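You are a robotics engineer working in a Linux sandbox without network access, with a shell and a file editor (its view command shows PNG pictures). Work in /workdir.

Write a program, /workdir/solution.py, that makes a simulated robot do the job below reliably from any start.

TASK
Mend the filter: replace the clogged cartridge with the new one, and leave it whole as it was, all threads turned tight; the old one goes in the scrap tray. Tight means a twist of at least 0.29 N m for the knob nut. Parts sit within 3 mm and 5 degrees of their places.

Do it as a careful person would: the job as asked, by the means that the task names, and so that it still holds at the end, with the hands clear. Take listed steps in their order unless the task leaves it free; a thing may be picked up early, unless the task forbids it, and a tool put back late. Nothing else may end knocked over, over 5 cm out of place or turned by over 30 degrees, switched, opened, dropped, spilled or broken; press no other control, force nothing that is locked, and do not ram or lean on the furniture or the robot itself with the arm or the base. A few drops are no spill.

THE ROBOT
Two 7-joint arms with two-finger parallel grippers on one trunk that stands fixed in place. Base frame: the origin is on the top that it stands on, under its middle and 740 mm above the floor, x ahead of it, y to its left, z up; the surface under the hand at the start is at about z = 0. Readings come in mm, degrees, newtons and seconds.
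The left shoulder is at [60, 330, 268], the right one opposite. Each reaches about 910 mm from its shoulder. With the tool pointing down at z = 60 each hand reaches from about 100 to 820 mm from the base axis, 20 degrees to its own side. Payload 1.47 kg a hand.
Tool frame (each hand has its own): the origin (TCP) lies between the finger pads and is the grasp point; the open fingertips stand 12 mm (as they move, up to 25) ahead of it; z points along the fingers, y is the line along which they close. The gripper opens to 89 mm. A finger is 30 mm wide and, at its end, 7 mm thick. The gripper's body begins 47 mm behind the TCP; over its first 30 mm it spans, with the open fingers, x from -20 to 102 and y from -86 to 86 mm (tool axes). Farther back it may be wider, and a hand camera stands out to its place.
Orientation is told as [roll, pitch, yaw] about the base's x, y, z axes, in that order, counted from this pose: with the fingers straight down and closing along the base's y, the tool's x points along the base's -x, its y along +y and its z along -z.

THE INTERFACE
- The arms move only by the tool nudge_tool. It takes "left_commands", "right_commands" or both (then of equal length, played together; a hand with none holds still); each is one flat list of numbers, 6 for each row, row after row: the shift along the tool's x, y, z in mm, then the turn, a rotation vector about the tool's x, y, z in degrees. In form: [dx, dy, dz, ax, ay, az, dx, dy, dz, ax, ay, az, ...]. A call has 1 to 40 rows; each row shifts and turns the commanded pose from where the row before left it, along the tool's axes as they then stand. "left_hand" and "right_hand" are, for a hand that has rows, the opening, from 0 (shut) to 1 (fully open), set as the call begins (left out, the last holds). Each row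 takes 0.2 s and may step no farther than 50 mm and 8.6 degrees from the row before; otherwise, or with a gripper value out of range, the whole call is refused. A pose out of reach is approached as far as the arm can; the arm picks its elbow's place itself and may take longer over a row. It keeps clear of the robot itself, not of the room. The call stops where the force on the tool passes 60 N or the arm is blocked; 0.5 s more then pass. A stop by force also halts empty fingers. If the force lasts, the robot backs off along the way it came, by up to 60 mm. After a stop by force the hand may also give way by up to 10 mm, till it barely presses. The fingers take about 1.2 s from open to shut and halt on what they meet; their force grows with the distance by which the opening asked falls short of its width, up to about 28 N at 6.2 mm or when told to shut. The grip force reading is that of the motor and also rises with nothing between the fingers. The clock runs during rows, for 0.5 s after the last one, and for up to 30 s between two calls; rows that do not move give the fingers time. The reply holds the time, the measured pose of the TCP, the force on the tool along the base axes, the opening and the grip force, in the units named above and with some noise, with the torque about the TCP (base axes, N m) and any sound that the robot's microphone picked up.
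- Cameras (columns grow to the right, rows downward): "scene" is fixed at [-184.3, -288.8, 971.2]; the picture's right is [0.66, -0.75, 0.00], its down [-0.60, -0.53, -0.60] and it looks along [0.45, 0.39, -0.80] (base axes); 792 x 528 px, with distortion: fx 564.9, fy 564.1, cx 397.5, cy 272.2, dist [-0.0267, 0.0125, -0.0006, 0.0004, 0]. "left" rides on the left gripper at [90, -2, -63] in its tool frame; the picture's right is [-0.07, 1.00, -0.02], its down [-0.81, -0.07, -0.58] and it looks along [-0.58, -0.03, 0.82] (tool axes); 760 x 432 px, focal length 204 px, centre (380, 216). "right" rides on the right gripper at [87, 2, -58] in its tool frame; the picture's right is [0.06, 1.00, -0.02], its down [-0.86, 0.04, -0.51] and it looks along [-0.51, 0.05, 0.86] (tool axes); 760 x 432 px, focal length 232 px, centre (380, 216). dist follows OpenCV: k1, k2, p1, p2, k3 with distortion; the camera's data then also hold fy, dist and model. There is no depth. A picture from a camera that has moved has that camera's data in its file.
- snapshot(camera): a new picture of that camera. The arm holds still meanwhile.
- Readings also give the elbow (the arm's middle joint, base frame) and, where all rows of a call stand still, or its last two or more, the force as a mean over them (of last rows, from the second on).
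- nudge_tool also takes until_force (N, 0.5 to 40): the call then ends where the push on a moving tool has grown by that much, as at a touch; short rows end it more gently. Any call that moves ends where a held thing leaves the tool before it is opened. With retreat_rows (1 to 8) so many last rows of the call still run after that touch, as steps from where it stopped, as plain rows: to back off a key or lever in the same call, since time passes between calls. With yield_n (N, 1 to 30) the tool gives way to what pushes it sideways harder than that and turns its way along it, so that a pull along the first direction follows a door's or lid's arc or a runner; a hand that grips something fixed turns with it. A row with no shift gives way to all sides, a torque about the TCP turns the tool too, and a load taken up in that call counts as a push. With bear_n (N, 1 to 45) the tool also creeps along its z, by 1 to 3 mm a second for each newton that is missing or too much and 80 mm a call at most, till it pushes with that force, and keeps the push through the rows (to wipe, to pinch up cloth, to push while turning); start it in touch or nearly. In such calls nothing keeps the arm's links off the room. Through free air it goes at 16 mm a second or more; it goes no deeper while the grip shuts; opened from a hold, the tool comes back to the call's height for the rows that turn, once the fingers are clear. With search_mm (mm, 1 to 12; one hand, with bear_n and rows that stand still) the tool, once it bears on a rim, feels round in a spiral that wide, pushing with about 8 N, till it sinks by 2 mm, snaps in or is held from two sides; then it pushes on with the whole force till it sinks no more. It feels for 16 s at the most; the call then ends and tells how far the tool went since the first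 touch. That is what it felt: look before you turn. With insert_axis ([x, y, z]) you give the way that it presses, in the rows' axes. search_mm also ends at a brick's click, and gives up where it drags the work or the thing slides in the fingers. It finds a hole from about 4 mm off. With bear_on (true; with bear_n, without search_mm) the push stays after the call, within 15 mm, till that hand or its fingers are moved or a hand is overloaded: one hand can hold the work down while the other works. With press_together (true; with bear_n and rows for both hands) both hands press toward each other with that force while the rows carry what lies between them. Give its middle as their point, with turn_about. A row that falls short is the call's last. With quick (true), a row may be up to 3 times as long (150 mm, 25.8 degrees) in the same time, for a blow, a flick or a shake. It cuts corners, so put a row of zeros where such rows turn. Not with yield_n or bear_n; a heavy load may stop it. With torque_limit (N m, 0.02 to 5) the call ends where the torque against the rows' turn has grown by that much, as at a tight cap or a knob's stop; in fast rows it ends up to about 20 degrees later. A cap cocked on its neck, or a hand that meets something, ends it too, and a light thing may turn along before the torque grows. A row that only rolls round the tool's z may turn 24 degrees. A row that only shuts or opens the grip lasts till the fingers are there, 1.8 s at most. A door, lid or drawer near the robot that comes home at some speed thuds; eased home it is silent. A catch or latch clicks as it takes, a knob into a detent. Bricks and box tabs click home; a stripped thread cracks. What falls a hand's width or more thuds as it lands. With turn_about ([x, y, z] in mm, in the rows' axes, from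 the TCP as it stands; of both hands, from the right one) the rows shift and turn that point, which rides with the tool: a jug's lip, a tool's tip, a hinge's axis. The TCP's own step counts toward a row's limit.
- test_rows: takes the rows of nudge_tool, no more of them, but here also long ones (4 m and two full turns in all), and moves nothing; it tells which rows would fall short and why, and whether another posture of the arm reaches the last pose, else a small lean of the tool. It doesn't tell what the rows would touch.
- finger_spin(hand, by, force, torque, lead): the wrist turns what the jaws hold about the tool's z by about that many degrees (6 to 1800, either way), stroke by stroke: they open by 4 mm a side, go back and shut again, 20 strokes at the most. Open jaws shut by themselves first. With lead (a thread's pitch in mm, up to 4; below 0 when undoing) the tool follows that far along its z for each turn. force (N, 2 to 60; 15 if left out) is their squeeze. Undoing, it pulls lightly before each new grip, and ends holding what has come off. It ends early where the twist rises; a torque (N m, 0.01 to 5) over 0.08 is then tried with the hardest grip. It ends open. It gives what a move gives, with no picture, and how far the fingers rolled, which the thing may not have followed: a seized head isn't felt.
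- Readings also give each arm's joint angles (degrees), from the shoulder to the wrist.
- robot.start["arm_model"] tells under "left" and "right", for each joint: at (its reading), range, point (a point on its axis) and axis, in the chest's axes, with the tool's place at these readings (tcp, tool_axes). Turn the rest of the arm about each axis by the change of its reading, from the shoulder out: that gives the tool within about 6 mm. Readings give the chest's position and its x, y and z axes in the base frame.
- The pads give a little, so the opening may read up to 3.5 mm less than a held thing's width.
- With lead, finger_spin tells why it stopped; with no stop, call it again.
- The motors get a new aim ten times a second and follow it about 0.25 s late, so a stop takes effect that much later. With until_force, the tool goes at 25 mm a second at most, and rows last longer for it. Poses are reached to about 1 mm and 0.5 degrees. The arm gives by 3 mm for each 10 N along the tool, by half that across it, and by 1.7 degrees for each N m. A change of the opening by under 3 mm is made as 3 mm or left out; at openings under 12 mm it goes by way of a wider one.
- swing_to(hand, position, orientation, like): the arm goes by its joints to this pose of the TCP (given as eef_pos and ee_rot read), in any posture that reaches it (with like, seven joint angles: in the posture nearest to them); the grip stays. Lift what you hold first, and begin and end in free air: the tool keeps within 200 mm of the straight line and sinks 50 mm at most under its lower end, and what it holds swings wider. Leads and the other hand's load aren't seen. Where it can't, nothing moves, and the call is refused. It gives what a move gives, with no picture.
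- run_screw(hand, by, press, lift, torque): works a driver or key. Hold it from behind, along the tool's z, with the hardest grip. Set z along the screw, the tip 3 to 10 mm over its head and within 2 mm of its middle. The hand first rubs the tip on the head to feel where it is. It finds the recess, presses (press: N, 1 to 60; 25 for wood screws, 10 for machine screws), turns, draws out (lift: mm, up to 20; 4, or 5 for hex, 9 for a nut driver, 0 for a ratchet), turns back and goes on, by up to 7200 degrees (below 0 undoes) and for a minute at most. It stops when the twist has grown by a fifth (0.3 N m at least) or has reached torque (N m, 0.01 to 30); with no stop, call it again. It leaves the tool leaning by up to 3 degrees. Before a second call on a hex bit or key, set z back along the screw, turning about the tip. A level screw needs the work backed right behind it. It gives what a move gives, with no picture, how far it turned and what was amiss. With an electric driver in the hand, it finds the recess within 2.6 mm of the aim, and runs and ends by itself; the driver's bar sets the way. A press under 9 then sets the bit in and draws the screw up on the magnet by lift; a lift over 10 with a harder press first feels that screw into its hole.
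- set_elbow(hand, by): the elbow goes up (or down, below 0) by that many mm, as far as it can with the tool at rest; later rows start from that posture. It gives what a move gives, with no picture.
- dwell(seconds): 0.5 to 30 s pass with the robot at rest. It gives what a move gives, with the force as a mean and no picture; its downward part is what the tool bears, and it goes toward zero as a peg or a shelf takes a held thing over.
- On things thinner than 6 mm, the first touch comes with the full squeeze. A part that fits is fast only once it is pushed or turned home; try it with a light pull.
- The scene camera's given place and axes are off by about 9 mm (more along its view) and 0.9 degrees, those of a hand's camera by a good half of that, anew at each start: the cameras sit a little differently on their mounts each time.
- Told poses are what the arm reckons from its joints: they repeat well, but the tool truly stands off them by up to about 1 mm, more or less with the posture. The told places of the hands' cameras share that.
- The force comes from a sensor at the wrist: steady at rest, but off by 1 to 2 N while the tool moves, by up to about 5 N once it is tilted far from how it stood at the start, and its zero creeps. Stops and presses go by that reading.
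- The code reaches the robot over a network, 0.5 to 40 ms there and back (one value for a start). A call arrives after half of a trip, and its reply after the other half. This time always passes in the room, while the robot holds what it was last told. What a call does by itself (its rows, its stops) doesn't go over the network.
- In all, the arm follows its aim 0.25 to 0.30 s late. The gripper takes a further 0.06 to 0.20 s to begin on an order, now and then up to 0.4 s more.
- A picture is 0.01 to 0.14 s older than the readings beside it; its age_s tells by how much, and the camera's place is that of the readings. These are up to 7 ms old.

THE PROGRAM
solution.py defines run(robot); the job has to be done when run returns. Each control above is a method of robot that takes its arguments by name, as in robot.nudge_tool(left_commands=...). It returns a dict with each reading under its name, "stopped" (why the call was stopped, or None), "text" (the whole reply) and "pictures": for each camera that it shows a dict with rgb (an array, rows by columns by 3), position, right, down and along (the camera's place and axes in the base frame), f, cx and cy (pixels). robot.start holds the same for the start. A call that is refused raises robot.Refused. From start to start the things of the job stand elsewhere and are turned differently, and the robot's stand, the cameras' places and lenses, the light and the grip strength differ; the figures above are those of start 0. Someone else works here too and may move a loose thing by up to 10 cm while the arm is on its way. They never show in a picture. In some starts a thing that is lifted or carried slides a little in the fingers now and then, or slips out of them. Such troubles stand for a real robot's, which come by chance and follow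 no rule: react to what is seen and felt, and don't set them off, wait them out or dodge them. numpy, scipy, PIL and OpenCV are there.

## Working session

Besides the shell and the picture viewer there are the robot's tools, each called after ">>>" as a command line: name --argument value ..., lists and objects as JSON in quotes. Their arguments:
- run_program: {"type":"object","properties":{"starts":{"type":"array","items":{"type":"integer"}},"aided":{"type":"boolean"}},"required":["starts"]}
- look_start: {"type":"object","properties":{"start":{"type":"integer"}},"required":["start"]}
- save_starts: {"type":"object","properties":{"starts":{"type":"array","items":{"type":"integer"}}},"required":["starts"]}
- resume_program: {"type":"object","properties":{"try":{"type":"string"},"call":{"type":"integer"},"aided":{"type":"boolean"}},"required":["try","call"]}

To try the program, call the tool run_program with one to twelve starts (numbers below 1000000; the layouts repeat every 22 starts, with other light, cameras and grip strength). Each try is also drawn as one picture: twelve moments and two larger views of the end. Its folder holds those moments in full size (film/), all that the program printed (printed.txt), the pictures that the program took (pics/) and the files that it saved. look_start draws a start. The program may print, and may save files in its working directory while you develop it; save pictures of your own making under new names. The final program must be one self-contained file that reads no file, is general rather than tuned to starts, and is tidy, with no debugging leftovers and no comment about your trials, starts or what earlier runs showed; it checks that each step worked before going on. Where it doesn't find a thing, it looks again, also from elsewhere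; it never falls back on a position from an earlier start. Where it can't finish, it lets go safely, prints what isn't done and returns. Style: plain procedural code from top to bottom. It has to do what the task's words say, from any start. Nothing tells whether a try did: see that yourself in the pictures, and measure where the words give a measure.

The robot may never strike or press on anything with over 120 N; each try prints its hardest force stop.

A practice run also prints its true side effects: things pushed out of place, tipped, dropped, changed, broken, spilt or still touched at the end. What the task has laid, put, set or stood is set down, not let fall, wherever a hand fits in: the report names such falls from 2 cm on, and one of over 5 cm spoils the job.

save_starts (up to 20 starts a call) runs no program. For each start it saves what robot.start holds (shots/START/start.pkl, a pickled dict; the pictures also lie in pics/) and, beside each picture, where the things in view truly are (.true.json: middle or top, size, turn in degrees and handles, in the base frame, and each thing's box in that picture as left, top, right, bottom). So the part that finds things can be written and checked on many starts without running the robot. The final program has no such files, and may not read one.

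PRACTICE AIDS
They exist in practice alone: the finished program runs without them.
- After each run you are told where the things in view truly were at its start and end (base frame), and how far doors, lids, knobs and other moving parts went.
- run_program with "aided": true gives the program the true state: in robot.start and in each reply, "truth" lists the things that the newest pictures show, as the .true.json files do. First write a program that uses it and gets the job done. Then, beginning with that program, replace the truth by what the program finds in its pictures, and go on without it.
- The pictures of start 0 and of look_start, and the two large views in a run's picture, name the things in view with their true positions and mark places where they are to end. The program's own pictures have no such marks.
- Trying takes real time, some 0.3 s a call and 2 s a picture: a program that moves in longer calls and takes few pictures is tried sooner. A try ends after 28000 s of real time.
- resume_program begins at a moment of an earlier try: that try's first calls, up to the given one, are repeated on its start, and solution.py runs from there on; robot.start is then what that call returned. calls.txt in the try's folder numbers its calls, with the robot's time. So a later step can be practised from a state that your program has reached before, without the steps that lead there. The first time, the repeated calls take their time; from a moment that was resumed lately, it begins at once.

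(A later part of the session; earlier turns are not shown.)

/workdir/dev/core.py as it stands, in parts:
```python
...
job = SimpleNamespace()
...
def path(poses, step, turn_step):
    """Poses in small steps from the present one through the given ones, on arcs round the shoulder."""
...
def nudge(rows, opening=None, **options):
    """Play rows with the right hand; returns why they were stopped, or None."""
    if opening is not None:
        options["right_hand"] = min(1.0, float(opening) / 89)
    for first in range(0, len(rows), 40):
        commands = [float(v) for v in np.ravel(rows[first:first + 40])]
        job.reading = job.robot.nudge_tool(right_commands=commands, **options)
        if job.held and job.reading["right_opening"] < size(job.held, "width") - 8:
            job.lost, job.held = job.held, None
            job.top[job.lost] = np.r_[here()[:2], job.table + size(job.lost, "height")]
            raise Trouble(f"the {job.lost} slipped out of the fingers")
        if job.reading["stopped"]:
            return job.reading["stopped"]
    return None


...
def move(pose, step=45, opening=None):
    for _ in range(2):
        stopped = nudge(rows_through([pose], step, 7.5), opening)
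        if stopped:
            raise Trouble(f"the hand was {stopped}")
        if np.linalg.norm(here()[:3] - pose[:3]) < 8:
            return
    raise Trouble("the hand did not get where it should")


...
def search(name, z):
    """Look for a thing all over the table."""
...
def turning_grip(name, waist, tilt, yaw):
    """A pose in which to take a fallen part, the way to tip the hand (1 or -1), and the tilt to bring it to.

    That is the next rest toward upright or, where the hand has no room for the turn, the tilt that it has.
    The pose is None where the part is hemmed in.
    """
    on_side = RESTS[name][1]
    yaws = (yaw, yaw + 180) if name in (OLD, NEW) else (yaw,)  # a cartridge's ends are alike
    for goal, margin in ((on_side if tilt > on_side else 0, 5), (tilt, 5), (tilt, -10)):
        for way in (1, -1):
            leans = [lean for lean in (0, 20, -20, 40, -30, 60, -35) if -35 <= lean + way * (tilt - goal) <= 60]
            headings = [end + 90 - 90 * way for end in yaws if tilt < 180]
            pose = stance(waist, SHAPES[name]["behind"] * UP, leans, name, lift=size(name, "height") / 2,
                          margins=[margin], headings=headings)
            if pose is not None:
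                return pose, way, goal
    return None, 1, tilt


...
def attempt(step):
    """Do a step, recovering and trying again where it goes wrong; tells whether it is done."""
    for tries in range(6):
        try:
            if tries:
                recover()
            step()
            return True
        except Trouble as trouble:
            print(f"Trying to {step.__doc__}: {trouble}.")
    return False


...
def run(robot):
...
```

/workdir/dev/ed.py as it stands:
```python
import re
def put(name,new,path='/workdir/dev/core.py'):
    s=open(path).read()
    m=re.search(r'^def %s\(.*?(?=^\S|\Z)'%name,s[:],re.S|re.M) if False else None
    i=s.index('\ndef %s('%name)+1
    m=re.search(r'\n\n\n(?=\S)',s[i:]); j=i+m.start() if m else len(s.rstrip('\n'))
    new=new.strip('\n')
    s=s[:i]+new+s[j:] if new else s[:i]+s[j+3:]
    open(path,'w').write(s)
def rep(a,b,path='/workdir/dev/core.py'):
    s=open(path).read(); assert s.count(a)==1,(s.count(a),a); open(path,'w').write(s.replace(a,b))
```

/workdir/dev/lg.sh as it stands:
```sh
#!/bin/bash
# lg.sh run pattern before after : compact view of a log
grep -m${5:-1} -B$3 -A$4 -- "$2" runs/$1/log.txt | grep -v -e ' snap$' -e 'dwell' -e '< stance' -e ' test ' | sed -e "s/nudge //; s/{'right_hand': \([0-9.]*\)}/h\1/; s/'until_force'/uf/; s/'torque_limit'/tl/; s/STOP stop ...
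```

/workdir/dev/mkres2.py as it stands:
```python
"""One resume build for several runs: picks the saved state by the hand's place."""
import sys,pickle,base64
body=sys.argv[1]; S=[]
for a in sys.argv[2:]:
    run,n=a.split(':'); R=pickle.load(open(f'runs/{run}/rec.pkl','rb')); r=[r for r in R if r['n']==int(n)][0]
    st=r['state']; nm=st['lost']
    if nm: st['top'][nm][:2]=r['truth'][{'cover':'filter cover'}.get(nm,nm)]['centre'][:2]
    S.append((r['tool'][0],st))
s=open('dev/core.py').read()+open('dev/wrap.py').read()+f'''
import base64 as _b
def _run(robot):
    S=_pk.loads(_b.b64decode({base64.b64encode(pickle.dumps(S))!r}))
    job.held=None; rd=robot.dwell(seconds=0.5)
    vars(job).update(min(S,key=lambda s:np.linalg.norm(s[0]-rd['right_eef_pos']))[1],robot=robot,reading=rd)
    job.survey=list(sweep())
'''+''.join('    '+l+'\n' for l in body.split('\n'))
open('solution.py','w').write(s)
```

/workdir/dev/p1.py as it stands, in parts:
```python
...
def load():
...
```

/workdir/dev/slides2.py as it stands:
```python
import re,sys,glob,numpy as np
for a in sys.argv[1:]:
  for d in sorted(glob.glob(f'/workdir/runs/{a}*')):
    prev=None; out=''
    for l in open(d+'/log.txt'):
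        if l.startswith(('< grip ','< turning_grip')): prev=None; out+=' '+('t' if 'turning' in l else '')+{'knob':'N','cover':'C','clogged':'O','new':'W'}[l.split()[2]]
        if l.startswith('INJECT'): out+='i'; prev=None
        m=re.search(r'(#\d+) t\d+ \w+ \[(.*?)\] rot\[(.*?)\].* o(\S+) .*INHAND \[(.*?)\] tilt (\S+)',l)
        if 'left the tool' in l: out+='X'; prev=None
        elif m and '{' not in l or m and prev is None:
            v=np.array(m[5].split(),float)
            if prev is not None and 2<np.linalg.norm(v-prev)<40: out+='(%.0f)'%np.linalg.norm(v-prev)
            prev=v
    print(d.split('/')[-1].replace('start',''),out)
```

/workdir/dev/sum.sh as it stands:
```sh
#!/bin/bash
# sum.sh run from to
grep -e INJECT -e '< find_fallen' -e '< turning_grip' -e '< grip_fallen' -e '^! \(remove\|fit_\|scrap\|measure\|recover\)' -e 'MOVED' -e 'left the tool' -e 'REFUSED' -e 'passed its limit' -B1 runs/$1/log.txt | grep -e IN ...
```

```bash
cd /workdir; dev/sum.sh 031_start73 1 20;  W=220 dev/lg.sh 031_start73 'the hand was stopped' 5 8 1 | grep -v "test \|stance"; python3 dev/slides2.py 031 | cut -c1-200; python3 dev/slides2.py 026 | cut -c1-200
```

```text
INJECT clogged ! scrap_old Trouble('the clogged slipped out of the fingers') ! fit_cover Trouble('the cover slipped out of the fingers') {filter cover [280 279 35] -44 tilt 137} {filter cover [226 286
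fit 47 [217 274 38 137 342] grip [217 274 46 342 0 1 95] True ! recover Trouble('the hand was stopped in row 7 (right hand): the held thing left the too ! recover Trouble('the cover slipped out of the
fit 77 [285 262 38 137 192] grip [285 262 46 192 0 1 95] True ! recover Trouble('the cover slipped out of the fingers') {filter cover [531 -228 33] -2 tilt 180} 
fit 67 [528 -227 38 180 0] grip [530 -231 45 -62 -30 1 95] True 
fit 46 [482 -191 37 95 0] grip [482 -191 45 0 0 1 95] True 
fit 50 [193 238 37 95 6] grip [197 238 43 6 -35 1 0] True 
fit 69 [196 240 26 0 0] {nut [372 -65 11] 170 tilt 0} INJECT nut ! fit_nut Trouble('the nut slipped out of the fingers') 
fit 60 [398 -168 4 180 0] grip [406 -163 20 25 -30 1 90] True 
fit 51 [419 -90 18 90 108] grip [417 -81 35 108 -30 1 0] True 
fit 71 [418 -90 16 0 0] 

#267 t391 [216.6 273.8 47.2] rot[-0.3 -0.1 162.1] F[0.0 0.2 0.5] Tz0.01 o88.8 {uf: 4}
#268 t393 [217.1 273.6 47.4] rot[-0.3 -0.1 161.7] F[0.3 0.2 0.4] Tz0.01 o81.6 h0.0
< grip_fallen cover [217.0 274.0 46.8 342.0 0.0] -> True 
> set_down  -1.68
#269 t395 [241.1 265.5 174.3] rot[0.0 0.0 162.0] F[-0.4 -0.2 0.1] Tz0.00 o50.1  IN [37.1 -2.1 138.3] tilt 146 yaw -106.0 STOP 7 the held thing left the tool; the comma
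! set_down Trouble('the hand was stopped in row 7 the held thing left the tool; the commanded pose is now the measured one')
! turn_over Trouble('the hand was stopped in row 7 the held thing left the tool; the commanded pose is now the measured one')
! find_again Trouble('the hand was stopped in row 7 the held thing left the tool; the commanded pose is now the measured one')
! recover Trouble('the hand was stopped in row 7 the held thing left the tool; the commanded pose is now the measured one')
> recover
> set_down  -1.68
#270 t396 [253.0 261.0 236.5] rot[-0.1 0.0 161.9] F[0.0 0.0 0.2] Tz0.01 o0.0  IN [27.3 -9.6 201.5] tilt 137 yaw -104.0
! set_down Trouble('the cover slipped out of the fingers')
! recover Trouble('the cover slipped out of the fingers')
031_73  N(5) C Oi O W CX tCXXXXX tCXX tC tC tC C Ni tN tN N
031_74  N C O W Ci C Ni tN tN N
031_75  N(4)i tNX tNX tN tN tN C O W Ci CX C N
031_76  N(2) Ci C O Wi
031_77  N(3) C O Wi tW W C Ni tN tN N
031_78  N(3) C Oi O W C Ni tN tN N
031_79  N(2) C Oi OX O(6) W C Ni N
031_80  N C O Wi tW tW tW W Ci C N
031_81  N(3) C Oi W C Ni tN tN N
031_82  N C O Wi tW(3) W C Ni tNX N
031_83  N C Oi O W(4) C Ni tN tN N
031_84  Ni tN tN tN C O W W C Ni tN(2) tN N
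026_61  N C O W C N
026_62  N C O W W(5) CX tC tCX tC tC tC tC
026_63  NX C(6) O W CX tC tC tC tC tC tC tC tC tC tC CX C N
026_64  N(4) C O W C N
026_65  N(4) C OX W C N(2)
026_66  N C O W C N
026_67  N(2) C O W C N
026_68  N(3) C O W C N
026_69  N(2)(2) C O W W C N
026_70  N(3) C O W C N
026_71  N(4) C O(3) W C N
026_72  N C O W C N
```

```bash
cd /workdir; python3 - <<'E'
import glob,re
for d in sorted(glob.glob('runs/0[123]*/log.txt')):
    L=open(d).read().split('\n')
    sc=re.findall(r'scale ([\d.]+)',open(d.replace('log.txt','printed.txt')).read())
    for i,l in enumerate(L):
        m=re.match(r'< turning_grip cover \[.*?\] (\d+) \d+ -> \[(.*?)\]',l)
        if not m: continue
        p=m[2].split(); o=None; res='?'; inh=[]
        for l2 in L[i+1:i+120]:
            if "'right_hand': 0.0}" in l2 and o is None: o=re.search(r' o([\d.]+)',l2)[1]
            q=re.search(r'INHAND \[(.*?)\] tilt (\d+)',l2)
            if q: inh.append(q[1]+'/'+q[2])
            if l2.startswith('< grip_fallen') and 'False' in l2: res='rej';break
            if l2.startswith('! set_down'): res='SLIP';break
            if l2.startswith('> release'): res='ok';break
        if not(m[1]=='180' and res=='rej'): print(d[5:-8],sc,'tilt',m[1],'lean',p[4],'goal',p[6],'o',o,res,inh[:1],inh[-1:])
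E
```

```text
020_start23 ['0.936'] tilt 180 lean -30.0 goal 95.0 o 69.2 ok ['-67.4 1.6 -44.9/38'] ['-84.0 10.4 -57.5/96']
020_start23 ['0.936'] tilt 95 lean 0.0 goal 95.0 o 70.5 ok ['2.6 -0.2 10.5/96'] ['1.5 -0.7 11.0/95']
020_start23 ['0.936'] tilt 95 lean 60.0 goal 0.0 o 71.2 SLIP ['-2.8 -0.6 7.3/97'] ['-1.0 2.5 9.4/12']
020_start25 ['0.936'] tilt 95 lean 0.0 goal 95.0 o 70.1 ok ['-2.2 -0.1 11.9/96'] ['-2.2 -0.1 12.0/96']
020_start25 ['0.936'] tilt 95 lean 60.0 goal 0.0 o 77.3 ok ['-13.9 -0.2 -1.2/96'] ['-13.3 0.1 -1.1/1']
026_start62 ['0.957'] tilt 95 lean 0.0 goal 95.0 o 71.1 ok ['1.0 -0.6 14.0/96'] ['0.4 -0.1 13.8/96']
026_start62 ['0.957'] tilt 95 lean -35.0 goal 0.0 o 72.0 SLIP ['88.7 3.0 96.2/166'] ['88.7 3.0 96.2/166']
029_start62 ['0.957'] tilt 180 lean -30.0 goal 95.0 o 77.6 ok ['3.4 -0.2 12.6/180'] ['2.0 0.2 13.4/99']
029_start62 ['0.957'] tilt 95 lean -35.0 goal 0.0 o 75.9 ok ['4.4 2.2 5.5/96'] ['3.5 0.3 6.8/1']
030_start63 ['0.973'] tilt 180 lean 60.0 goal 95.0 o 80.3 ok ['-6.0 0.5 13.1/180'] ['-5.1 -0.3 13.1/95']
030_start63 ['0.973'] tilt 95 lean -35.0 goal 0.0 o 73.2 ok ['2.4 0.3 8.3/96'] ['3.1 -0.0 7.8/1']
031_start73 ['0.991'] tilt 137 lean 0.0 goal 95.0 o 81.6 SLIP ['37.1 -2.1 138.3/146'] ['37.1 -2.1 138.3/146']
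031_start73 ['0.991'] tilt 137 lean 0.0 goal 95.0 o 81.6 SLIP ['4.0 0.4 14.2/137'] ['-25.1 34.2 92.9/162']
031_start73 ['0.991'] tilt 180 lean -30.0 goal 95.0 o 81.2 ok ['4.2 0.2 13.6/180'] ['4.3 -0.3 14.6/95']
031_start73 ['0.991'] tilt 95 lean 0.0 goal 95.0 o 75.1 ok ['4.7 0.1 8.7/96'] ['4.6 -0.6 8.5/96']
031_start73 ['0.991'] tilt 95 lean -35.0 goal 0.0 o 78.4 ok ['6.0 0.4 7.1/96'] ['6.0 0.3 7.5/1']
```

```bash
cd /workdir; python3 - <<'E'
import sys; sys.path.insert(0,'dev')
from ed import *
rep('''            leans = [lean for lean in (0, 20, -20, 40, -30, 60, -35) if -35 <= lean + way * (tilt - goal) <= 60]
''','''            leans = [lean for lean in (0, 20, -20, 40, -30, 60, -35) if -35 <= lean + way * (tilt - goal) <= 60]
            if tilt > on_side:
                leans.sort(key=lambda lean: abs(lean + 32 * way))  # the fingers hold best square to its axis
''')
import pickle
R=pickle.load(open('runs/031_start73/rec.pkl','rb'))
print([(r['n'],r['stack'][-2]) for r in R if 245<r['n']<312])
n=[r['n'] for r in R if r['n']<265][-1]
import subprocess; subprocess.run(['python3','dev/mkres2.py','print(attempt(recover) and attempt(fit_cover))',f'031_start73:{n}']); print(n)
E
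```

```text
[(247, 'find_fallen'), (255, 'find_fallen'), (263, 'find_fallen'), (276, 'look_down_on'), (279, 'look_down_on'), (282, 'find_fallen'), (285, 'find_fallen'), (291, 'find_fallen'), (300, 'find_fallen'), (309, 'find_fallen')]
263
```

>>> resume_program --try "031_start73" --call 263 --aided true

```text
start 73: the program ran to its end; ended at 599 s after 178 calls; force stops 0; side effects: none; picture: runs/032_start73/film.png
truly, at the start (base frame, mm): filter housing middle [265.0, 54.0, 78.0], turned -85.0 degrees; new cartridge middle [389.0, 252.0, 42.0], turned 170.0 degrees; filter cover middle [265.0, 54.0, 108.0], turned -85.0 degrees; knob nut middle [265.0, 54.0, 154.0], turned -85.0 degrees; clogged cartridge middle [265.0, 54.0, 68.0], turned -85.0 degrees; tray top [278.0, -274.0, 3.0], turned -80.0 degrees; leaflet middle [591.0, 139.0, 131.0], turned -78.0 degrees; scrap tray middle [278.0, -274.0, 16.0], turned -80.0 degrees
truly, at the end (base frame, mm): filter housing middle [265.0, 54.0, 78.0], turned -85.0 degrees; new cartridge middle [264.0, 54.0, 68.0], turned 172.0 degrees; filter cover middle [265.0, 54.0, 108.0], turned -175.0 degrees; knob nut middle [420.0, -90.0, 11.0], turned 171.0 degrees; clogged cartridge middle [278.0, -275.0, 46.0], turned -131.0 degrees; tray top [278.0, -274.0, 3.0], turned -80.0 degrees; leaflet middle [591.0, 139.0, 131.0], turned -78.0 degrees; scrap tray middle [278.0, -274.0, 16.0], turned -80.0 degrees
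Trying to Get back to a state from which a step can be begun anew.: the hand was stopped in row 8 (right hand): the held thing left the tool; the commanded pose is now the measured one.
Trying to Get back to a state from which a step can be begun anew.: the cover slipped out of the fingers.
Trying to Get back to a state from which a step can be begun anew.: the cover slipped out of the fingers.
True
t 599.1 calls 178 scale 0.991 table -1.7
```

```bash
cd /workdir; dev/sum.sh 032_start73 1 12; W=200 dev/lg.sh 032_start73 '< grip_fallen' 1 8 1 | grep -v "test \|stance"
```

```text
fit 45 [216 273 38 137 342] grip [219 271 45 342 -30 1 95] True ! recover Trouble('the hand was stopped in row 8 (right hand): the held thing left the too ! recover Trouble('the cover slipped out of t
fit 68 [299 267 38 137 216] grip [299 267 46 216 0 1 95] True ! recover Trouble('the cover slipped out of the fingers') 
fit 72 [386 -200 26 0 0] 

#53 t430 [220.0 272.1 45.8] rot[0.5 -30.0 161.9] F[0.5 0.0 0.3] Tz0.04 o74.4 h0.0
< grip_fallen cover [219.8 271.8 45.8 342.0 -30.0] -> True 
> set_down  -1.68
#54 t432 [242.5 263.8 174.0] rot[-0.2 -29.9 162.1] F[0.5 0.3 -0.1] Tz0.03 o35.6  IN [112.8 -18.2 95.5] tilt 137 yaw -94.0 STOP 8 the held thing left the tool; the comma
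! set_down Trouble('the hand was stopped in row 8 the held thing left the tool; the commanded pose is now the measured one')
! turn_over Trouble('the hand was stopped in row 8 the held thing left the tool; the commanded pose is now the measured one')
! find_again Trouble('the hand was stopped in row 8 the held thing left the tool; the commanded pose is now the measured one')
! recover Trouble('the hand was stopped in row 8 the held thing left the tool; the commanded pose is now the measured one')
> recover
> set_down  -1.68
```

```bash
cd /workdir; grep -h "nudge.*left the tool" runs/*/log.txt | grep -o " o[0-9.]* " | sort -n -k1.3 | tr -d '\n'; echo; grep -H "nudge.*left the tool" runs/*/log.txt | grep " o[3-8][0-9]\.[0-9] " | cut -c1-200
```

```text
 o0.0  o0.0  o0.0  o0.0  o0.0  o0.0  o0.0  o0.0  o0.0  o0.0  o0.0  o0.0  o0.0  o0.0  o0.0  o0.0  o0.0  o0.8  o4.1  o5.2  o5.3  o7.6  o7.6  o8.1  o8.5  o12.4  o13.2  o15.3  o15.6  o15.6  o16.8  o16.8  o18.0  o18.7  o19.1  o21.1  o23.0  o23.1  o23.3  o24.0  o24.5  o25.2  o25.9  o27.2  o28.8  o28.9  o35.6  o37.2  o44.5  o50.1  o63.3  o69.9 
runs/015_start8/log.txt:  #112 t150 nudge [191.7 73.0 205.1] rot[-0.1 0.0 -107.9] F[-0.6 0.0 0.5] Tz0.01 o37.2  INHAND [-0.2 -0.4 144.1] tilt 0 yaw -81.0 STOP stopped in row 6 (right hand): the held t
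runs/020_start29/log.txt:  #852 t1222 nudge [615.4 41.0 81.7] rot[-1.0 60.3 -168.5] F[-3.4 1.8 0.5] Tz-0.05 o63.3  STOP stopped in row 1 (right hand): the held thing left the tool; the comma
runs/031_start73/log.txt:  #269 t395 nudge [241.1 265.5 174.3] rot[0.0 0.0 162.0] F[-0.4 -0.2 0.1] Tz0.00 o50.1  INHAND [37.1 -2.1 138.3] tilt 146 yaw -106.0 STOP stopped in row 7 (right hand): the he
runs/031_start73/log.txt:  #318 t456 nudge [475.0 -198.5 85.5] rot[0.9 42.5 -177.1] F[-2.4 -2.2 7.6] Tz-0.04 o69.9 {'until_force': 8} INHAND [-22.1 9.5 44.3] tilt 107 yaw 47.0 STOP stopped in row 9 (r
runs/032_start73/log.txt:  #54 t432 nudge [242.5 263.8 174.0] rot[-0.2 -29.9 162.1] F[0.5 0.3 -0.1] Tz0.03 o35.6  INHAND [112.8 -18.2 95.5] tilt 137 yaw -94.0 STOP stopped in row 8 (right hand): the h
runs/032_start73/log.txt:  #106 t493 nudge [474.5 -194.4 118.5] rot[-0.1 42.0 -177.2] F[-0.6 0.0 -0.1] Tz0.02 o44.5 {'until_force': 8} INHAND [-123.8 0.2 3.6] tilt 0 yaw 145.0 STOP stopped in row 6 (r
```

```bash
cd /workdir; python3 - <<'E'
import sys; sys.path.insert(0,'dev')
from ed import *
rep('''        job.reading = job.robot.nudge_tool(right_commands=commands, **options)
        if job.held and''','''        job.reading = job.robot.nudge_tool(right_commands=commands, **options)
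        stopped = job.reading["stopped"]
        if stopped and "left the tool" in stopped:
            job.reading = job.robot.dwell(seconds=1.5)  # the fingers take a moment to shut on nothing
        if job.held and''')
rep('''        if job.reading["stopped"]:
            return job.reading["stopped"]
''','''        if stopped:
            return stopped
''')
import ast,re
s=open('dev/core.py').read(); t=ast.parse(s)
names=[n.name for n in t.body if isinstance(n,(ast.FunctionDef,ast.ClassDef))]+[x.id for n in t.body if isinstance(n,ast.Assign) for x in ast.walk(n.targets[0]) if isinstance(x,ast.Name)]
loads={x.id for x in ast.walk(t) if isinstance(x,ast.Name) and isinstance(x.ctx,ast.Load)}
print('unused',[n for n in names if n not in loads]); print('long',[i+1 for i,l in enumerate(s.split('\n')) if len(l)>120])
for f in t.body:
    if isinstance(f,ast.FunctionDef):
        st={x.id for x in ast.walk(f) if isinstance(x,ast.Name) and isinstance(x.ctx,ast.Store)}|{a.arg for a in f.args.args}
        ld={x.id for x in ast.walk(f) if isinstance(x,ast.Name) and isinstance(x.ctx,ast.Load)}
        if st-ld-{'_'}: print(f.name,st-ld)
print(re.findall(r'(?i).*\b(?:trial|debug|truth|start \d|earlier run).*',s))
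E
grep -h REFUSED runs/02*/log.txt runs/03*/log.txt | sed 's/#[0-9]*//' | cut -c1-110 | sed 's/[0-9.]\+/N/g' | sort | uniq -c
```

```text
unused ['run']
long []
[]
```

```bash
cd /workdir; grep -n "left the tool" -B3 -A9 dev/core.py; python3 - <<'E'
import sys; sys.path.insert(0,'dev')
from ed import *
rep("        except Trouble as trouble:","        except (Trouble, job.robot.Refused) as trouble:")
E
cp dev/core.py dev/core_v5.py; cp dev/core.py solution.py; python3 -c "import runpy; print(runpy.run_path('solution.py')['run'])"; wc -l solution.py; grep -n "open(\|pickle\|truth" solution.py
```

```text
139-        commands = [float(v) for v in np.ravel(rows[first:first + 40])]
140-        job.reading = job.robot.nudge_tool(right_commands=commands, **options)
141-        stopped = job.reading["stopped"]
142:        if stopped and "left the tool" in stopped:
143-            job.reading = job.robot.dwell(seconds=1.5)  # the fingers take a moment to shut on nothing
144-        if job.held and job.reading["right_opening"] < size(job.held, "width") - 8:
145-            job.lost, job.held = job.held, None
146-            job.top[job.lost] = np.r_[here()[:2], job.table + size(job.lost, "height")]
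147-            raise Trouble(f"the {job.lost} slipped out of the fingers")
148-        if stopped:
149-            return stopped
150-    return None
151-
<function run at 0x7fa5a4144b80>
1093 solution.py
```

>>> run_program --starts '[1001,1002,1003,1004,1005,1006,1007,1008,1009,1010,1011]'

```text
start 1001: the program ran to its end; ended at 426 s after 270 calls; force stops 0; side effects: none; picture: runs/033_start1001/film.png
truly, at the start (base frame, mm): filter housing middle [202.0, 42.0, 70.0], turned 5.0 degrees; new cartridge middle [222.0, 277.0, 36.0], turned -87.0 degrees; filter cover middle [202.0, 42.0, 99.0], turned 5.0 degrees; knob nut middle [202.0, 42.0, 145.0], turned -5.0 degrees; clogged cartridge middle [202.0, 42.0, 60.0], turned 5.0 degrees; tray top [210.0, -211.0, -2.0], turned -104.0 degrees; leaflet middle [545.0, 238.0, 127.0], turned -87.0 degrees; scrap tray middle [210.0, -211.0, 13.0], turned -104.0 degrees
truly, at the end (base frame, mm): filter housing middle [202.0, 42.0, 70.0], turned 5.0 degrees; new cartridge middle [202.0, 42.0, 60.0], turned -46.0 degrees; filter cover middle [202.0, 42.0, 99.0], turned 5.0 degrees; knob nut middle [202.0, 42.0, 143.0], turned 16.0 degrees; clogged cartridge middle [209.0, -211.0, 40.0], turned -31.0 degrees; scrap tray middle [211.0, -210.0, 13.0], turned -104.0 degrees
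Trying to take the knob nut off: the knob nut slipped out of the fingers.
The filter is mended.

start 1002: the program ran to its end; ended at 383 s after 249 calls; force stops 0; side effects: none; picture: runs/033_start1002/film.png
truly, at the start (base frame, mm): filter housing middle [222.0, -39.0, 69.0], turned -76.0 degrees; new cartridge middle [294.0, 302.0, 34.0], turned -24.0 degrees; filter cover middle [222.0, -39.0, 98.0], turned -76.0 degrees; knob nut middle [222.0, -39.0, 145.0], turned 8.0 degrees; clogged cartridge middle [222.0, -39.0, 59.0], turned -76.0 degrees; tray top [266.0, -310.0, -5.0], turned -93.0 degrees; leaflet middle [554.0, 230.0, 124.0], turned -70.0 degrees; scrap tray middle [266.0, -310.0, 8.0], turned -93.0 degrees
truly, at the end (base frame, mm): filter housing middle [222.0, -39.0, 69.0], turned -76.0 degrees; new cartridge middle [222.0, -38.0, 59.0], turned -32.0 degrees; filter cover middle [223.0, -39.0, 98.0], turned -75.0 degrees; knob nut middle [222.0, -39.0, 143.0], turned 2.0 degrees; clogged cartridge middle [267.0, -310.0, 38.0], turned -131.0 degrees; tray top [266.0, -310.0, -5.0], turned -93.0 degrees; scrap tray middle [266.0, -310.0, 8.0], turned -93.0 degrees
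The filter is mended.

start 1003: the program ran to its end; ended at 466 s after 300 calls; force stops 0; side effects: none; picture: runs/033_start1003/film.png
truly, at the start (base frame, mm): filter housing middle [336.0, -8.0, 73.0], turned -34.0 degrees; new cartridge middle [295.0, 158.0, 38.0], turned 95.0 degrees; filter cover middle [336.0, -8.0, 104.0], turned -34.0 degrees; knob nut middle [336.0, -8.0, 150.0], turned 92.0 degrees; clogged cartridge middle [336.0, -8.0, 63.0], turned -34.0 degrees; tray top [262.0, -283.0, -2.0], turned -101.0 degrees; leaflet middle [624.0, 168.0, 127.0], turned -91.0 degrees; scrap tray middle [262.0, -283.0, 10.0], turned -101.0 degrees
truly, at the end (base frame, mm): filter housing middle [335.0, -6.0, 73.0], turned -35.0 degrees; new cartridge middle [335.0, -7.0, 63.0], turned 70.0 degrees; filter cover middle [335.0, -6.0, 104.0], turned -36.0 degrees; knob nut middle [335.0, -6.0, 150.0], turned -14.0 degrees; clogged cartridge middle [283.0, -261.0, 24.0], turned -178.0 degrees; tray top [262.0, -284.0, -2.0], turned -101.0 degrees; scrap tray middle [262.0, -284.0, 10.0], turned -101.0 degrees
Trying to put the clogged cartridge in the scrap tray: the clogged cartridge slipped out of the fingers.
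The filter is mended.

start 1004: the program ran to its end; ended at 434 s after 270 calls; force stops 0; side effects: none; picture: runs/033_start1004/film.png
truly, at the start (base frame, mm): filter housing middle [291.0, 0.0, 76.0], turned -93.0 degrees; new cartridge middle [352.0, 202.0, 40.0], turned 96.0 degrees; filter cover middle [291.0, 0.0, 107.0], turned -93.0 degrees; knob nut middle [291.0, 0.0, 155.0], turned 130.0 degrees; clogged cartridge middle [291.0, 0.0, 66.0], turned -93.0 degrees; tray top [304.0, -220.0, -1.0], turned -89.0 degrees; scrap tray middle [304.0, -220.0, 12.0], turned -89.0 degrees; leaflet middle [555.0, 172.0, 127.0], turned -94.0 degrees
truly, at the end (base frame, mm): filter housing middle [291.0, 0.0, 76.0], turned -93.0 degrees; new cartridge middle [290.0, 0.0, 66.0], turned 90.0 degrees; filter cover middle [291.0, 0.0, 107.0], turned -92.0 degrees; knob nut middle [291.0, 0.0, 155.0], turned -127.0 degrees; clogged cartridge middle [305.0, -219.0, 44.0], turned -124.0 degrees; tray top [304.0, -220.0, -1.0], turned -89.0 degrees; scrap tray middle [304.0, -220.0, 12.0], turned -89.0 degrees
The filter is mended.

start 1005: the program ran to its end; ended at 437 s after 276 calls; force stops 0; side effects: none; picture: runs/033_start1005/film.png
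truly, at the start (base frame, mm): filter housing middle [264.0, 20.0, 72.0], turned -102.0 degrees; new cartridge middle [223.0, 180.0, 36.0], turned -74.0 degrees; filter cover middle [264.0, 20.0, 103.0], turned -102.0 degrees; knob nut middle [264.0, 20.0, 149.0], turned -102.0 degrees; clogged cartridge middle [264.0, 20.0, 62.0], turned -102.0 degrees; tray top [265.0, -259.0, -4.0], turned -85.0 degrees; scrap tray middle [265.0, -259.0, 9.0], turned -85.0 degrees; leaflet middle [404.0, 395.0, 124.0], turned -83.0 degrees
truly, at the end (base frame, mm): filter housing middle [266.0, 19.0, 72.0], turned -102.0 degrees; new cartridge middle [266.0, 19.0, 62.0], turned -87.0 degrees; filter cover middle [266.0, 19.0, 103.0], turned -102.0 degrees; knob nut middle [266.0, 19.0, 149.0], turned -57.0 degrees; clogged cartridge middle [266.0, -258.0, 40.0], turned -142.0 degrees; tray top [265.0, -259.0, -4.0], turned -85.0 degrees; scrap tray middle [265.0, -259.0, 9.0], turned -85.0 degrees
The filter is mended.

start 1006: the program ran to its end; ended at 449 s after 284 calls; force stops 0; side effects: none; picture: runs/033_start1006/film.png
truly, at the start (base frame, mm): filter housing middle [357.0, -17.0, 77.0], turned -86.0 degrees; new cartridge middle [176.0, 252.0, 41.0], turned 35.0 degrees; filter cover middle [357.0, -17.0, 107.0], turned -86.0 degrees; knob nut middle [357.0, -17.0, 153.0], turned -86.0 degrees; clogged cartridge middle [357.0, -17.0, 67.0], turned -86.0 degrees; tray top [318.0, -242.0, 1.0], turned -81.0 degrees; leaflet middle [542.0, 172.0, 130.0], turned -73.0 degrees; scrap tray middle [318.0, -242.0, 16.0], turned -81.0 degrees
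truly, at the end (base frame, mm): filter housing middle [357.0, -17.0, 77.0], turned -86.0 degrees; new cartridge middle [358.0, -17.0, 67.0], turned 9.0 degrees; filter cover middle [357.0, -16.0, 107.0], turned -85.0 degrees; knob nut middle [357.0, -17.0, 153.0], turned 48.0 degrees; clogged cartridge middle [319.0, -242.0, 45.0], turned -113.0 degrees; tray top [318.0, -242.0, 1.0], turned -81.0 degrees; scrap tray middle [318.0, -242.0, 16.0], turned -81.0 degrees
The filter is mended.

start 1007: the program ran to its end; ended at 412 s after 265 calls; force stops 0; side effects: none; picture: runs/033_start1007/film.png
truly, at the start (base frame, mm): filter housing middle [306.0, -35.0, 73.0], turned -140.0 degrees; new cartridge middle [271.0, 164.0, 39.0], turned 14.0 degrees; filter cover middle [306.0, -35.0, 101.0], turned -140.0 degrees; knob nut middle [306.0, -35.0, 145.0], turned -140.0 degrees; clogged cartridge middle [306.0, -35.0, 64.0], turned -140.0 degrees; tray top [291.0, -239.0, 3.0], turned -88.0 degrees; leaflet middle [588.0, 209.0, 131.0], turned -88.0 degrees; scrap tray middle [291.0, -239.0, 17.0], turned -88.0 degrees
truly, at the end (base frame, mm): filter housing middle [304.0, -37.0, 73.0], turned -141.0 degrees; new cartridge middle [305.0, -37.0, 64.0], turned -3.0 degrees; filter cover middle [305.0, -37.0, 101.0], turned -143.0 degrees; knob nut middle [304.0, -37.0, 145.0], turned -50.0 degrees; clogged cartridge middle [292.0, -239.0, 44.0], turned -168.0 degrees; tray top [291.0, -239.0, 3.0], turned -88.0 degrees; scrap tray middle [291.0, -239.0, 17.0], turned -88.0 degrees
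The filter is mended.

start 1008: the program ran to its end; ended at 438 s after 274 calls; force stops 0; side effects: none; picture: runs/033_start1008/film.png
truly, at the start (base frame, mm): filter housing middle [280.0, -54.0, 66.0], turned -84.0 degrees; new cartridge middle [162.0, 285.0, 32.0], turned -5.0 degrees; filter cover middle [280.0, -54.0, 95.0], turned -84.0 degrees; knob nut middle [280.0, -54.0, 141.0], turned 55.0 degrees; clogged cartridge middle [280.0, -54.0, 57.0], turned -84.0 degrees; tray top [258.0, -261.0, -6.0], turned -84.0 degrees; leaflet middle [524.0, 170.0, 123.0], turned -104.0 degrees; scrap tray middle [258.0, -261.0, 9.0], turned -84.0 degrees
truly, at the end (base frame, mm): filter housing middle [280.0, -55.0, 66.0], turned -84.0 degrees; new cartridge middle [280.0, -54.0, 57.0], turned 71.0 degrees; filter cover middle [280.0, -55.0, 95.0], turned -83.0 degrees; knob nut middle [280.0, -55.0, 139.0], turned 143.0 degrees; clogged cartridge middle [260.0, -260.0, 36.0], turned -116.0 degrees; tray top [258.0, -261.0, -6.0], turned -84.0 degrees; scrap tray middle [258.0, -261.0, 9.0], turned -84.0 degrees
The filter is mended.

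start 1009: the program ran to its end; ended at 461 s after 286 calls; force stops 0; side effects: none; picture: runs/033_start1009/film.png
truly, at the start (base frame, mm): filter housing middle [142.0, -49.0, 76.0], turned -118.0 degrees; new cartridge middle [331.0, -153.0, 41.0], turned -109.0 degrees; filter cover middle [142.0, -49.0, 106.0], turned -118.0 degrees; knob nut middle [142.0, -49.0, 152.0], turned -12.0 degrees; clogged cartridge middle [142.0, -49.0, 66.0], turned -118.0 degrees; tray top [204.0, -360.0, 2.0], turned -95.0 degrees; scrap tray middle [204.0, -360.0, 15.0], turned -95.0 degrees; leaflet middle [486.0, 170.0, 131.0], turned -102.0 degrees
truly, at the end (base frame, mm): filter housing middle [142.0, -49.0, 76.0], turned -118.0 degrees; new cartridge middle [142.0, -48.0, 66.0], turned -114.0 degrees; filter cover middle [141.0, -49.0, 106.0], turned -118.0 degrees; knob nut middle [142.0, -49.0, 151.0], turned -64.0 degrees; clogged cartridge middle [206.0, -360.0, 45.0], turned -158.0 degrees; tray top [204.0, -360.0, 2.0], turned -95.0 degrees; scrap tray middle [204.0, -360.0, 15.0], turned -95.0 degrees
The filter is mended.

start 1010: the program ran to its end; ended at 577 s after 364 calls; force stops 0; side effects: none; picture: runs/033_start1010/film.png
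truly, at the start (base frame, mm): filter housing middle [215.0, -62.0, 71.0], turned -140.0 degrees; new cartridge middle [213.0, 193.0, 35.0], turned -79.0 degrees; filter cover middle [215.0, -62.0, 102.0], turned -140.0 degrees; knob nut middle [215.0, -62.0, 148.0], turned -140.0 degrees; clogged cartridge middle [215.0, -62.0, 61.0], turned -140.0 degrees; tray top [207.0, -379.0, -5.0], turned -92.0 degrees; leaflet middle [570.0, 108.0, 123.0], turned -112.0 degrees; scrap tray middle [207.0, -379.0, 9.0], turned -92.0 degrees
truly, at the end (base frame, mm): filter housing middle [213.0, -63.0, 71.0], turned -140.0 degrees; new cartridge middle [213.0, -64.0, 61.0], turned -95.0 degrees; filter cover middle [213.0, -63.0, 102.0], turned 98.0 degrees; knob nut middle [213.0, -63.0, 148.0], turned 81.0 degrees; clogged cartridge middle [207.0, -378.0, 39.0], turned 138.0 degrees; scrap tray middle [207.0, -380.0, 9.0], turned -92.0 degrees
Trying to put the clogged cartridge in the scrap tray: the clogged cartridge slipped out of the fingers.
Trying to put the cover back: the cover slipped out of the fingers.
The filter is mended.

start 1011: the program ran to its end; ended at 403 s after 257 calls; force stops 0; side effects: none; picture: runs/033_start1011/film.png
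truly, at the start (base frame, mm): filter housing middle [245.0, 47.0, 72.0], turned -167.0 degrees; new cartridge middle [217.0, 301.0, 38.0], turned 16.0 degrees; filter cover middle [245.0, 47.0, 101.0], turned -167.0 degrees; knob nut middle [245.0, 47.0, 145.0], turned -167.0 degrees; clogged cartridge middle [245.0, 47.0, 62.0], turned -167.0 degrees; tray top [241.0, -214.0, 0.0], turned -90.0 degrees; leaflet middle [569.0, 146.0, 129.0], turned -94.0 degrees; scrap tray middle [241.0, -214.0, 14.0], turned -90.0 degrees
truly, at the end (base frame, mm): filter housing middle [245.0, 47.0, 72.0], turned -167.0 degrees; new cartridge middle [245.0, 48.0, 62.0], turned 64.0 degrees; filter cover middle [244.0, 48.0, 101.0], turned -167.0 degrees; knob nut middle [245.0, 47.0, 145.0], turned 75.0 degrees; clogged cartridge middle [242.0, -214.0, 42.0], turned 162.0 degrees; scrap tray middle [241.0, -214.0, 14.0], turned -90.0 degrees
The filter is mended.
```

```bash
cd /workdir; python3 - <<'E'
import cv2,numpy as np
ims=[]
for s in range(1001,1012):
    im=cv2.imread(f'runs/033_start{s}/film.png')[618:980,640:1272]; im=cv2.resize(im,(500,286),interpolation=cv2.INTER_AREA)
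    cv2.putText(im,str(s),(5,22),0,0.7,(255,255,255),2); ims.append(im)
ims.append(0*ims[0])
cv2.imwrite('dev/v.png',np.vstack([np.hstack(ims[i:i+3]) for i in range(0,12,3)]))
E
tail -9 runs/033_start1006/calls.txt; ls runs/033_start1006; cat runs/033_start1006/printed.txt
```

```text
276 440.6 s nudge_tool
277 441.6 s nudge_tool
278 442.5 s nudge_tool
279 444.5 s nudge_tool
280 444.5 s snapshot
281 445.8 s nudge_tool
282 447.4 s nudge_tool
283 447.5 s snapshot
284 449.5 s nudge_tool
calls.txt
film
film.png
pics
printed.txt
solution.py
The filter is mended.
```

View /workdir/dev/v.png

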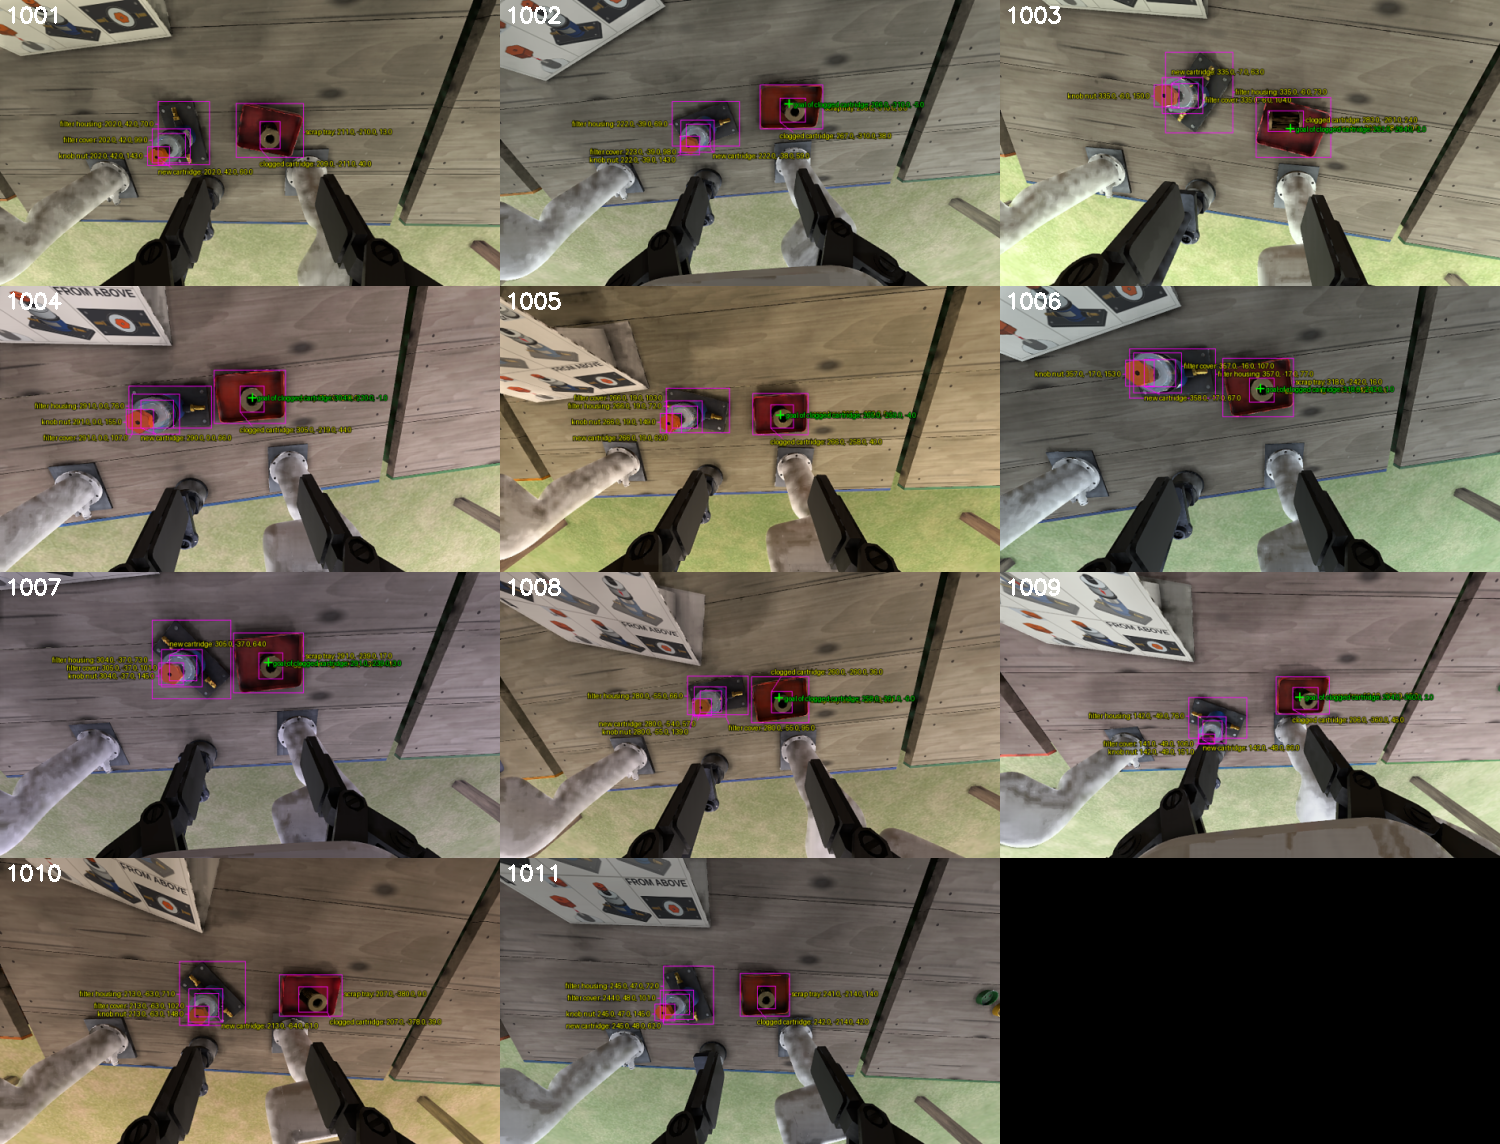

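```bash
cd /workdir; cat > solution.py <<'E'
import numpy as np
def run(robot):
    def rel(r):
        t=r.get('truth') or []; t=t['things'] if isinstance(t,dict) else t
        y={o['name']:o.get('yaw') for o in t}
        return y.get('knob nut'),y.get('filter housing')
    r=robot.dwell(seconds=1); z=r['right_wrist_torque'][2]; print('open',rel(r))
    r=robot.nudge_tool(right_commands=[0]*6,right_hand=0); print('shut',rel(r),round(r['right_wrist_torque'][2]-z,2))
    out=[]
    for i in range(12):
        r=robot.nudge_tool(right_commands=[0,0,0,0,0,-0.75]*2,bear_n=8)
        out.append('%.2f%s'%(r['right_wrist_torque'][2]-z,rel(r)))
    print(' '.join(out))
E
```

```text
(no output)
```

>>> resume_program --try "033_start1006" --call 280 --aided true

```text
start 1006: the program ran to its end; ended at 459 s after 14 calls; force stops 0; side effects: rf knob is still touched; picture: runs/034_start1006/film.png
truly, at the start (base frame, mm): filter housing middle [357.0, -17.0, 77.0], turned -86.0 degrees; new cartridge middle [176.0, 252.0, 41.0], turned 35.0 degrees; filter cover middle [357.0, -17.0, 107.0], turned -86.0 degrees; knob nut middle [357.0, -17.0, 153.0], turned -86.0 degrees; clogged cartridge middle [357.0, -17.0, 67.0], turned -86.0 degrees; tray top [318.0, -242.0, 1.0], turned -81.0 degrees; leaflet middle [542.0, 172.0, 130.0], turned -73.0 degrees; scrap tray middle [318.0, -242.0, 16.0], turned -81.0 degrees
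truly, at the end (base frame, mm): filter housing middle [357.0, -17.0, 77.0], turned -86.0 degrees; new cartridge middle [358.0, -17.0, 67.0], turned 9.0 degrees; filter cover middle [357.0, -16.0, 107.0], turned -85.0 degrees; knob nut middle [357.0, -17.0, 153.0], turned 58.0 degrees; clogged cartridge middle [319.0, -242.0, 45.0], turned -113.0 degrees; tray top [318.0, -242.0, 1.0], turned -81.0 degrees; leaflet middle [542.0, 172.0, 130.0], turned -73.0 degrees; scrap tray middle [318.0, -242.0, 16.0], turned -81.0 degrees
open (48.0, -86.0)
shut (48.0, -86.0) 0.12
-0.04(48.0, -86.0) -0.37(49.0, -86.0) -0.39(49.0, -86.0) -0.43(49.0, -86.0) -0.43(49.0, -86.0) -0.48(50.0, -86.0) -0.37(51.0, -86.0) -0.44(52.0, -86.0) -0.38(54.0, -86.0) -0.31(55.0, -86.0) -0.35(56.0, -86.0) -0.29(58.0, -86.0)
```

>>> resume_program --try "033_start1002" --call 245 --aided true

```text
start 1002: the program ran to its end; ended at 394 s after 14 calls; force stops 0; side effects: rf knob is still touched; picture: runs/035_start1002/film.png
truly, at the start (base frame, mm): filter housing middle [222.0, -39.0, 69.0], turned -76.0 degrees; new cartridge middle [294.0, 302.0, 34.0], turned -24.0 degrees; filter cover middle [222.0, -39.0, 98.0], turned -76.0 degrees; knob nut middle [222.0, -39.0, 145.0], turned 8.0 degrees; clogged cartridge middle [222.0, -39.0, 59.0], turned -76.0 degrees; tray top [266.0, -310.0, -5.0], turned -93.0 degrees; leaflet middle [554.0, 230.0, 124.0], turned -70.0 degrees; scrap tray middle [266.0, -310.0, 8.0], turned -93.0 degrees
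truly, at the end (base frame, mm): filter housing middle [222.0, -39.0, 69.0], turned -76.0 degrees; new cartridge middle [222.0, -38.0, 59.0], turned -32.0 degrees; filter cover middle [223.0, -39.0, 98.0], turned -75.0 degrees; knob nut middle [222.0, -39.0, 143.0], turned 18.0 degrees; clogged cartridge middle [267.0, -310.0, 38.0], turned -131.0 degrees; tray top [266.0, -310.0, -5.0], turned -93.0 degrees; scrap tray middle [266.0, -310.0, 8.0], turned -93.0 degrees; leaflet middle [554.0, 230.0, 124.0], turned -70.0 degrees
open (2.0, -76.0)
shut (2.0, -76.0) 0.16
-0.26(2.0, -76.0) -0.39(4.0, -76.0) -0.24(5.0, -76.0) -0.14(6.0, -76.0) -0.30(8.0, -76.0) -0.20(9.0, -76.0) -0.11(10.0, -76.0) -0.37(12.0, -76.0) -0.05(13.0, -76.0) -0.24(15.0, -76.0) -0.11(16.0, -76.0) -0.20(18.0, -76.0)
```

>>> resume_program --try "033_start1007" --call 261 --aided true

```text
start 1007: the program ran to its end; ended at 423 s after 14 calls; force stops 0; side effects: rf knob is still touched; picture: runs/036_start1007/film.png
truly, at the start (base frame, mm): filter housing middle [306.0, -35.0, 73.0], turned -140.0 degrees; new cartridge middle [271.0, 164.0, 39.0], turned 14.0 degrees; filter cover middle [306.0, -35.0, 101.0], turned -140.0 degrees; knob nut middle [306.0, -35.0, 145.0], turned -140.0 degrees; clogged cartridge middle [306.0, -35.0, 64.0], turned -140.0 degrees; tray top [291.0, -239.0, 3.0], turned -88.0 degrees; leaflet middle [588.0, 209.0, 131.0], turned -88.0 degrees; scrap tray middle [291.0, -239.0, 17.0], turned -88.0 degrees
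truly, at the end (base frame, mm): filter housing middle [304.0, -38.0, 73.0], turned -141.0 degrees; new cartridge middle [305.0, -37.0, 64.0], turned -3.0 degrees; filter cover middle [305.0, -38.0, 101.0], turned -142.0 degrees; knob nut middle [304.0, -38.0, 145.0], turned -36.0 degrees; clogged cartridge middle [292.0, -239.0, 44.0], turned -168.0 degrees; tray top [291.0, -239.0, 3.0], turned -88.0 degrees; scrap tray middle [291.0, -239.0, 17.0], turned -88.0 degrees; leaflet middle [588.0, 209.0, 131.0], turned -88.0 degrees
open (-50.0, -141.0)
shut (-50.0, -141.0) -0.18
-0.40(-50.0, -141.0) -0.28(-49.0, -141.0) -0.36(-48.0, -141.0) -0.48(-47.0, -141.0) -0.51(-46.0, -141.0) -0.44(-45.0, -141.0) -0.42(-43.0, -141.0) -0.07(-42.0, -141.0) -0.26(-40.0, -141.0) -0.14(-39.0, -141.0) -0.11(-37.0, -141.0) -0.28(-36.0, -141.0)
```

```bash
cd /workdir; cp solution.py dev/undo_test.py; cp dev/core.py solution.py; cmp solution.py runs/033_start1006/solution.py && echo restored
```

```text
restored
```

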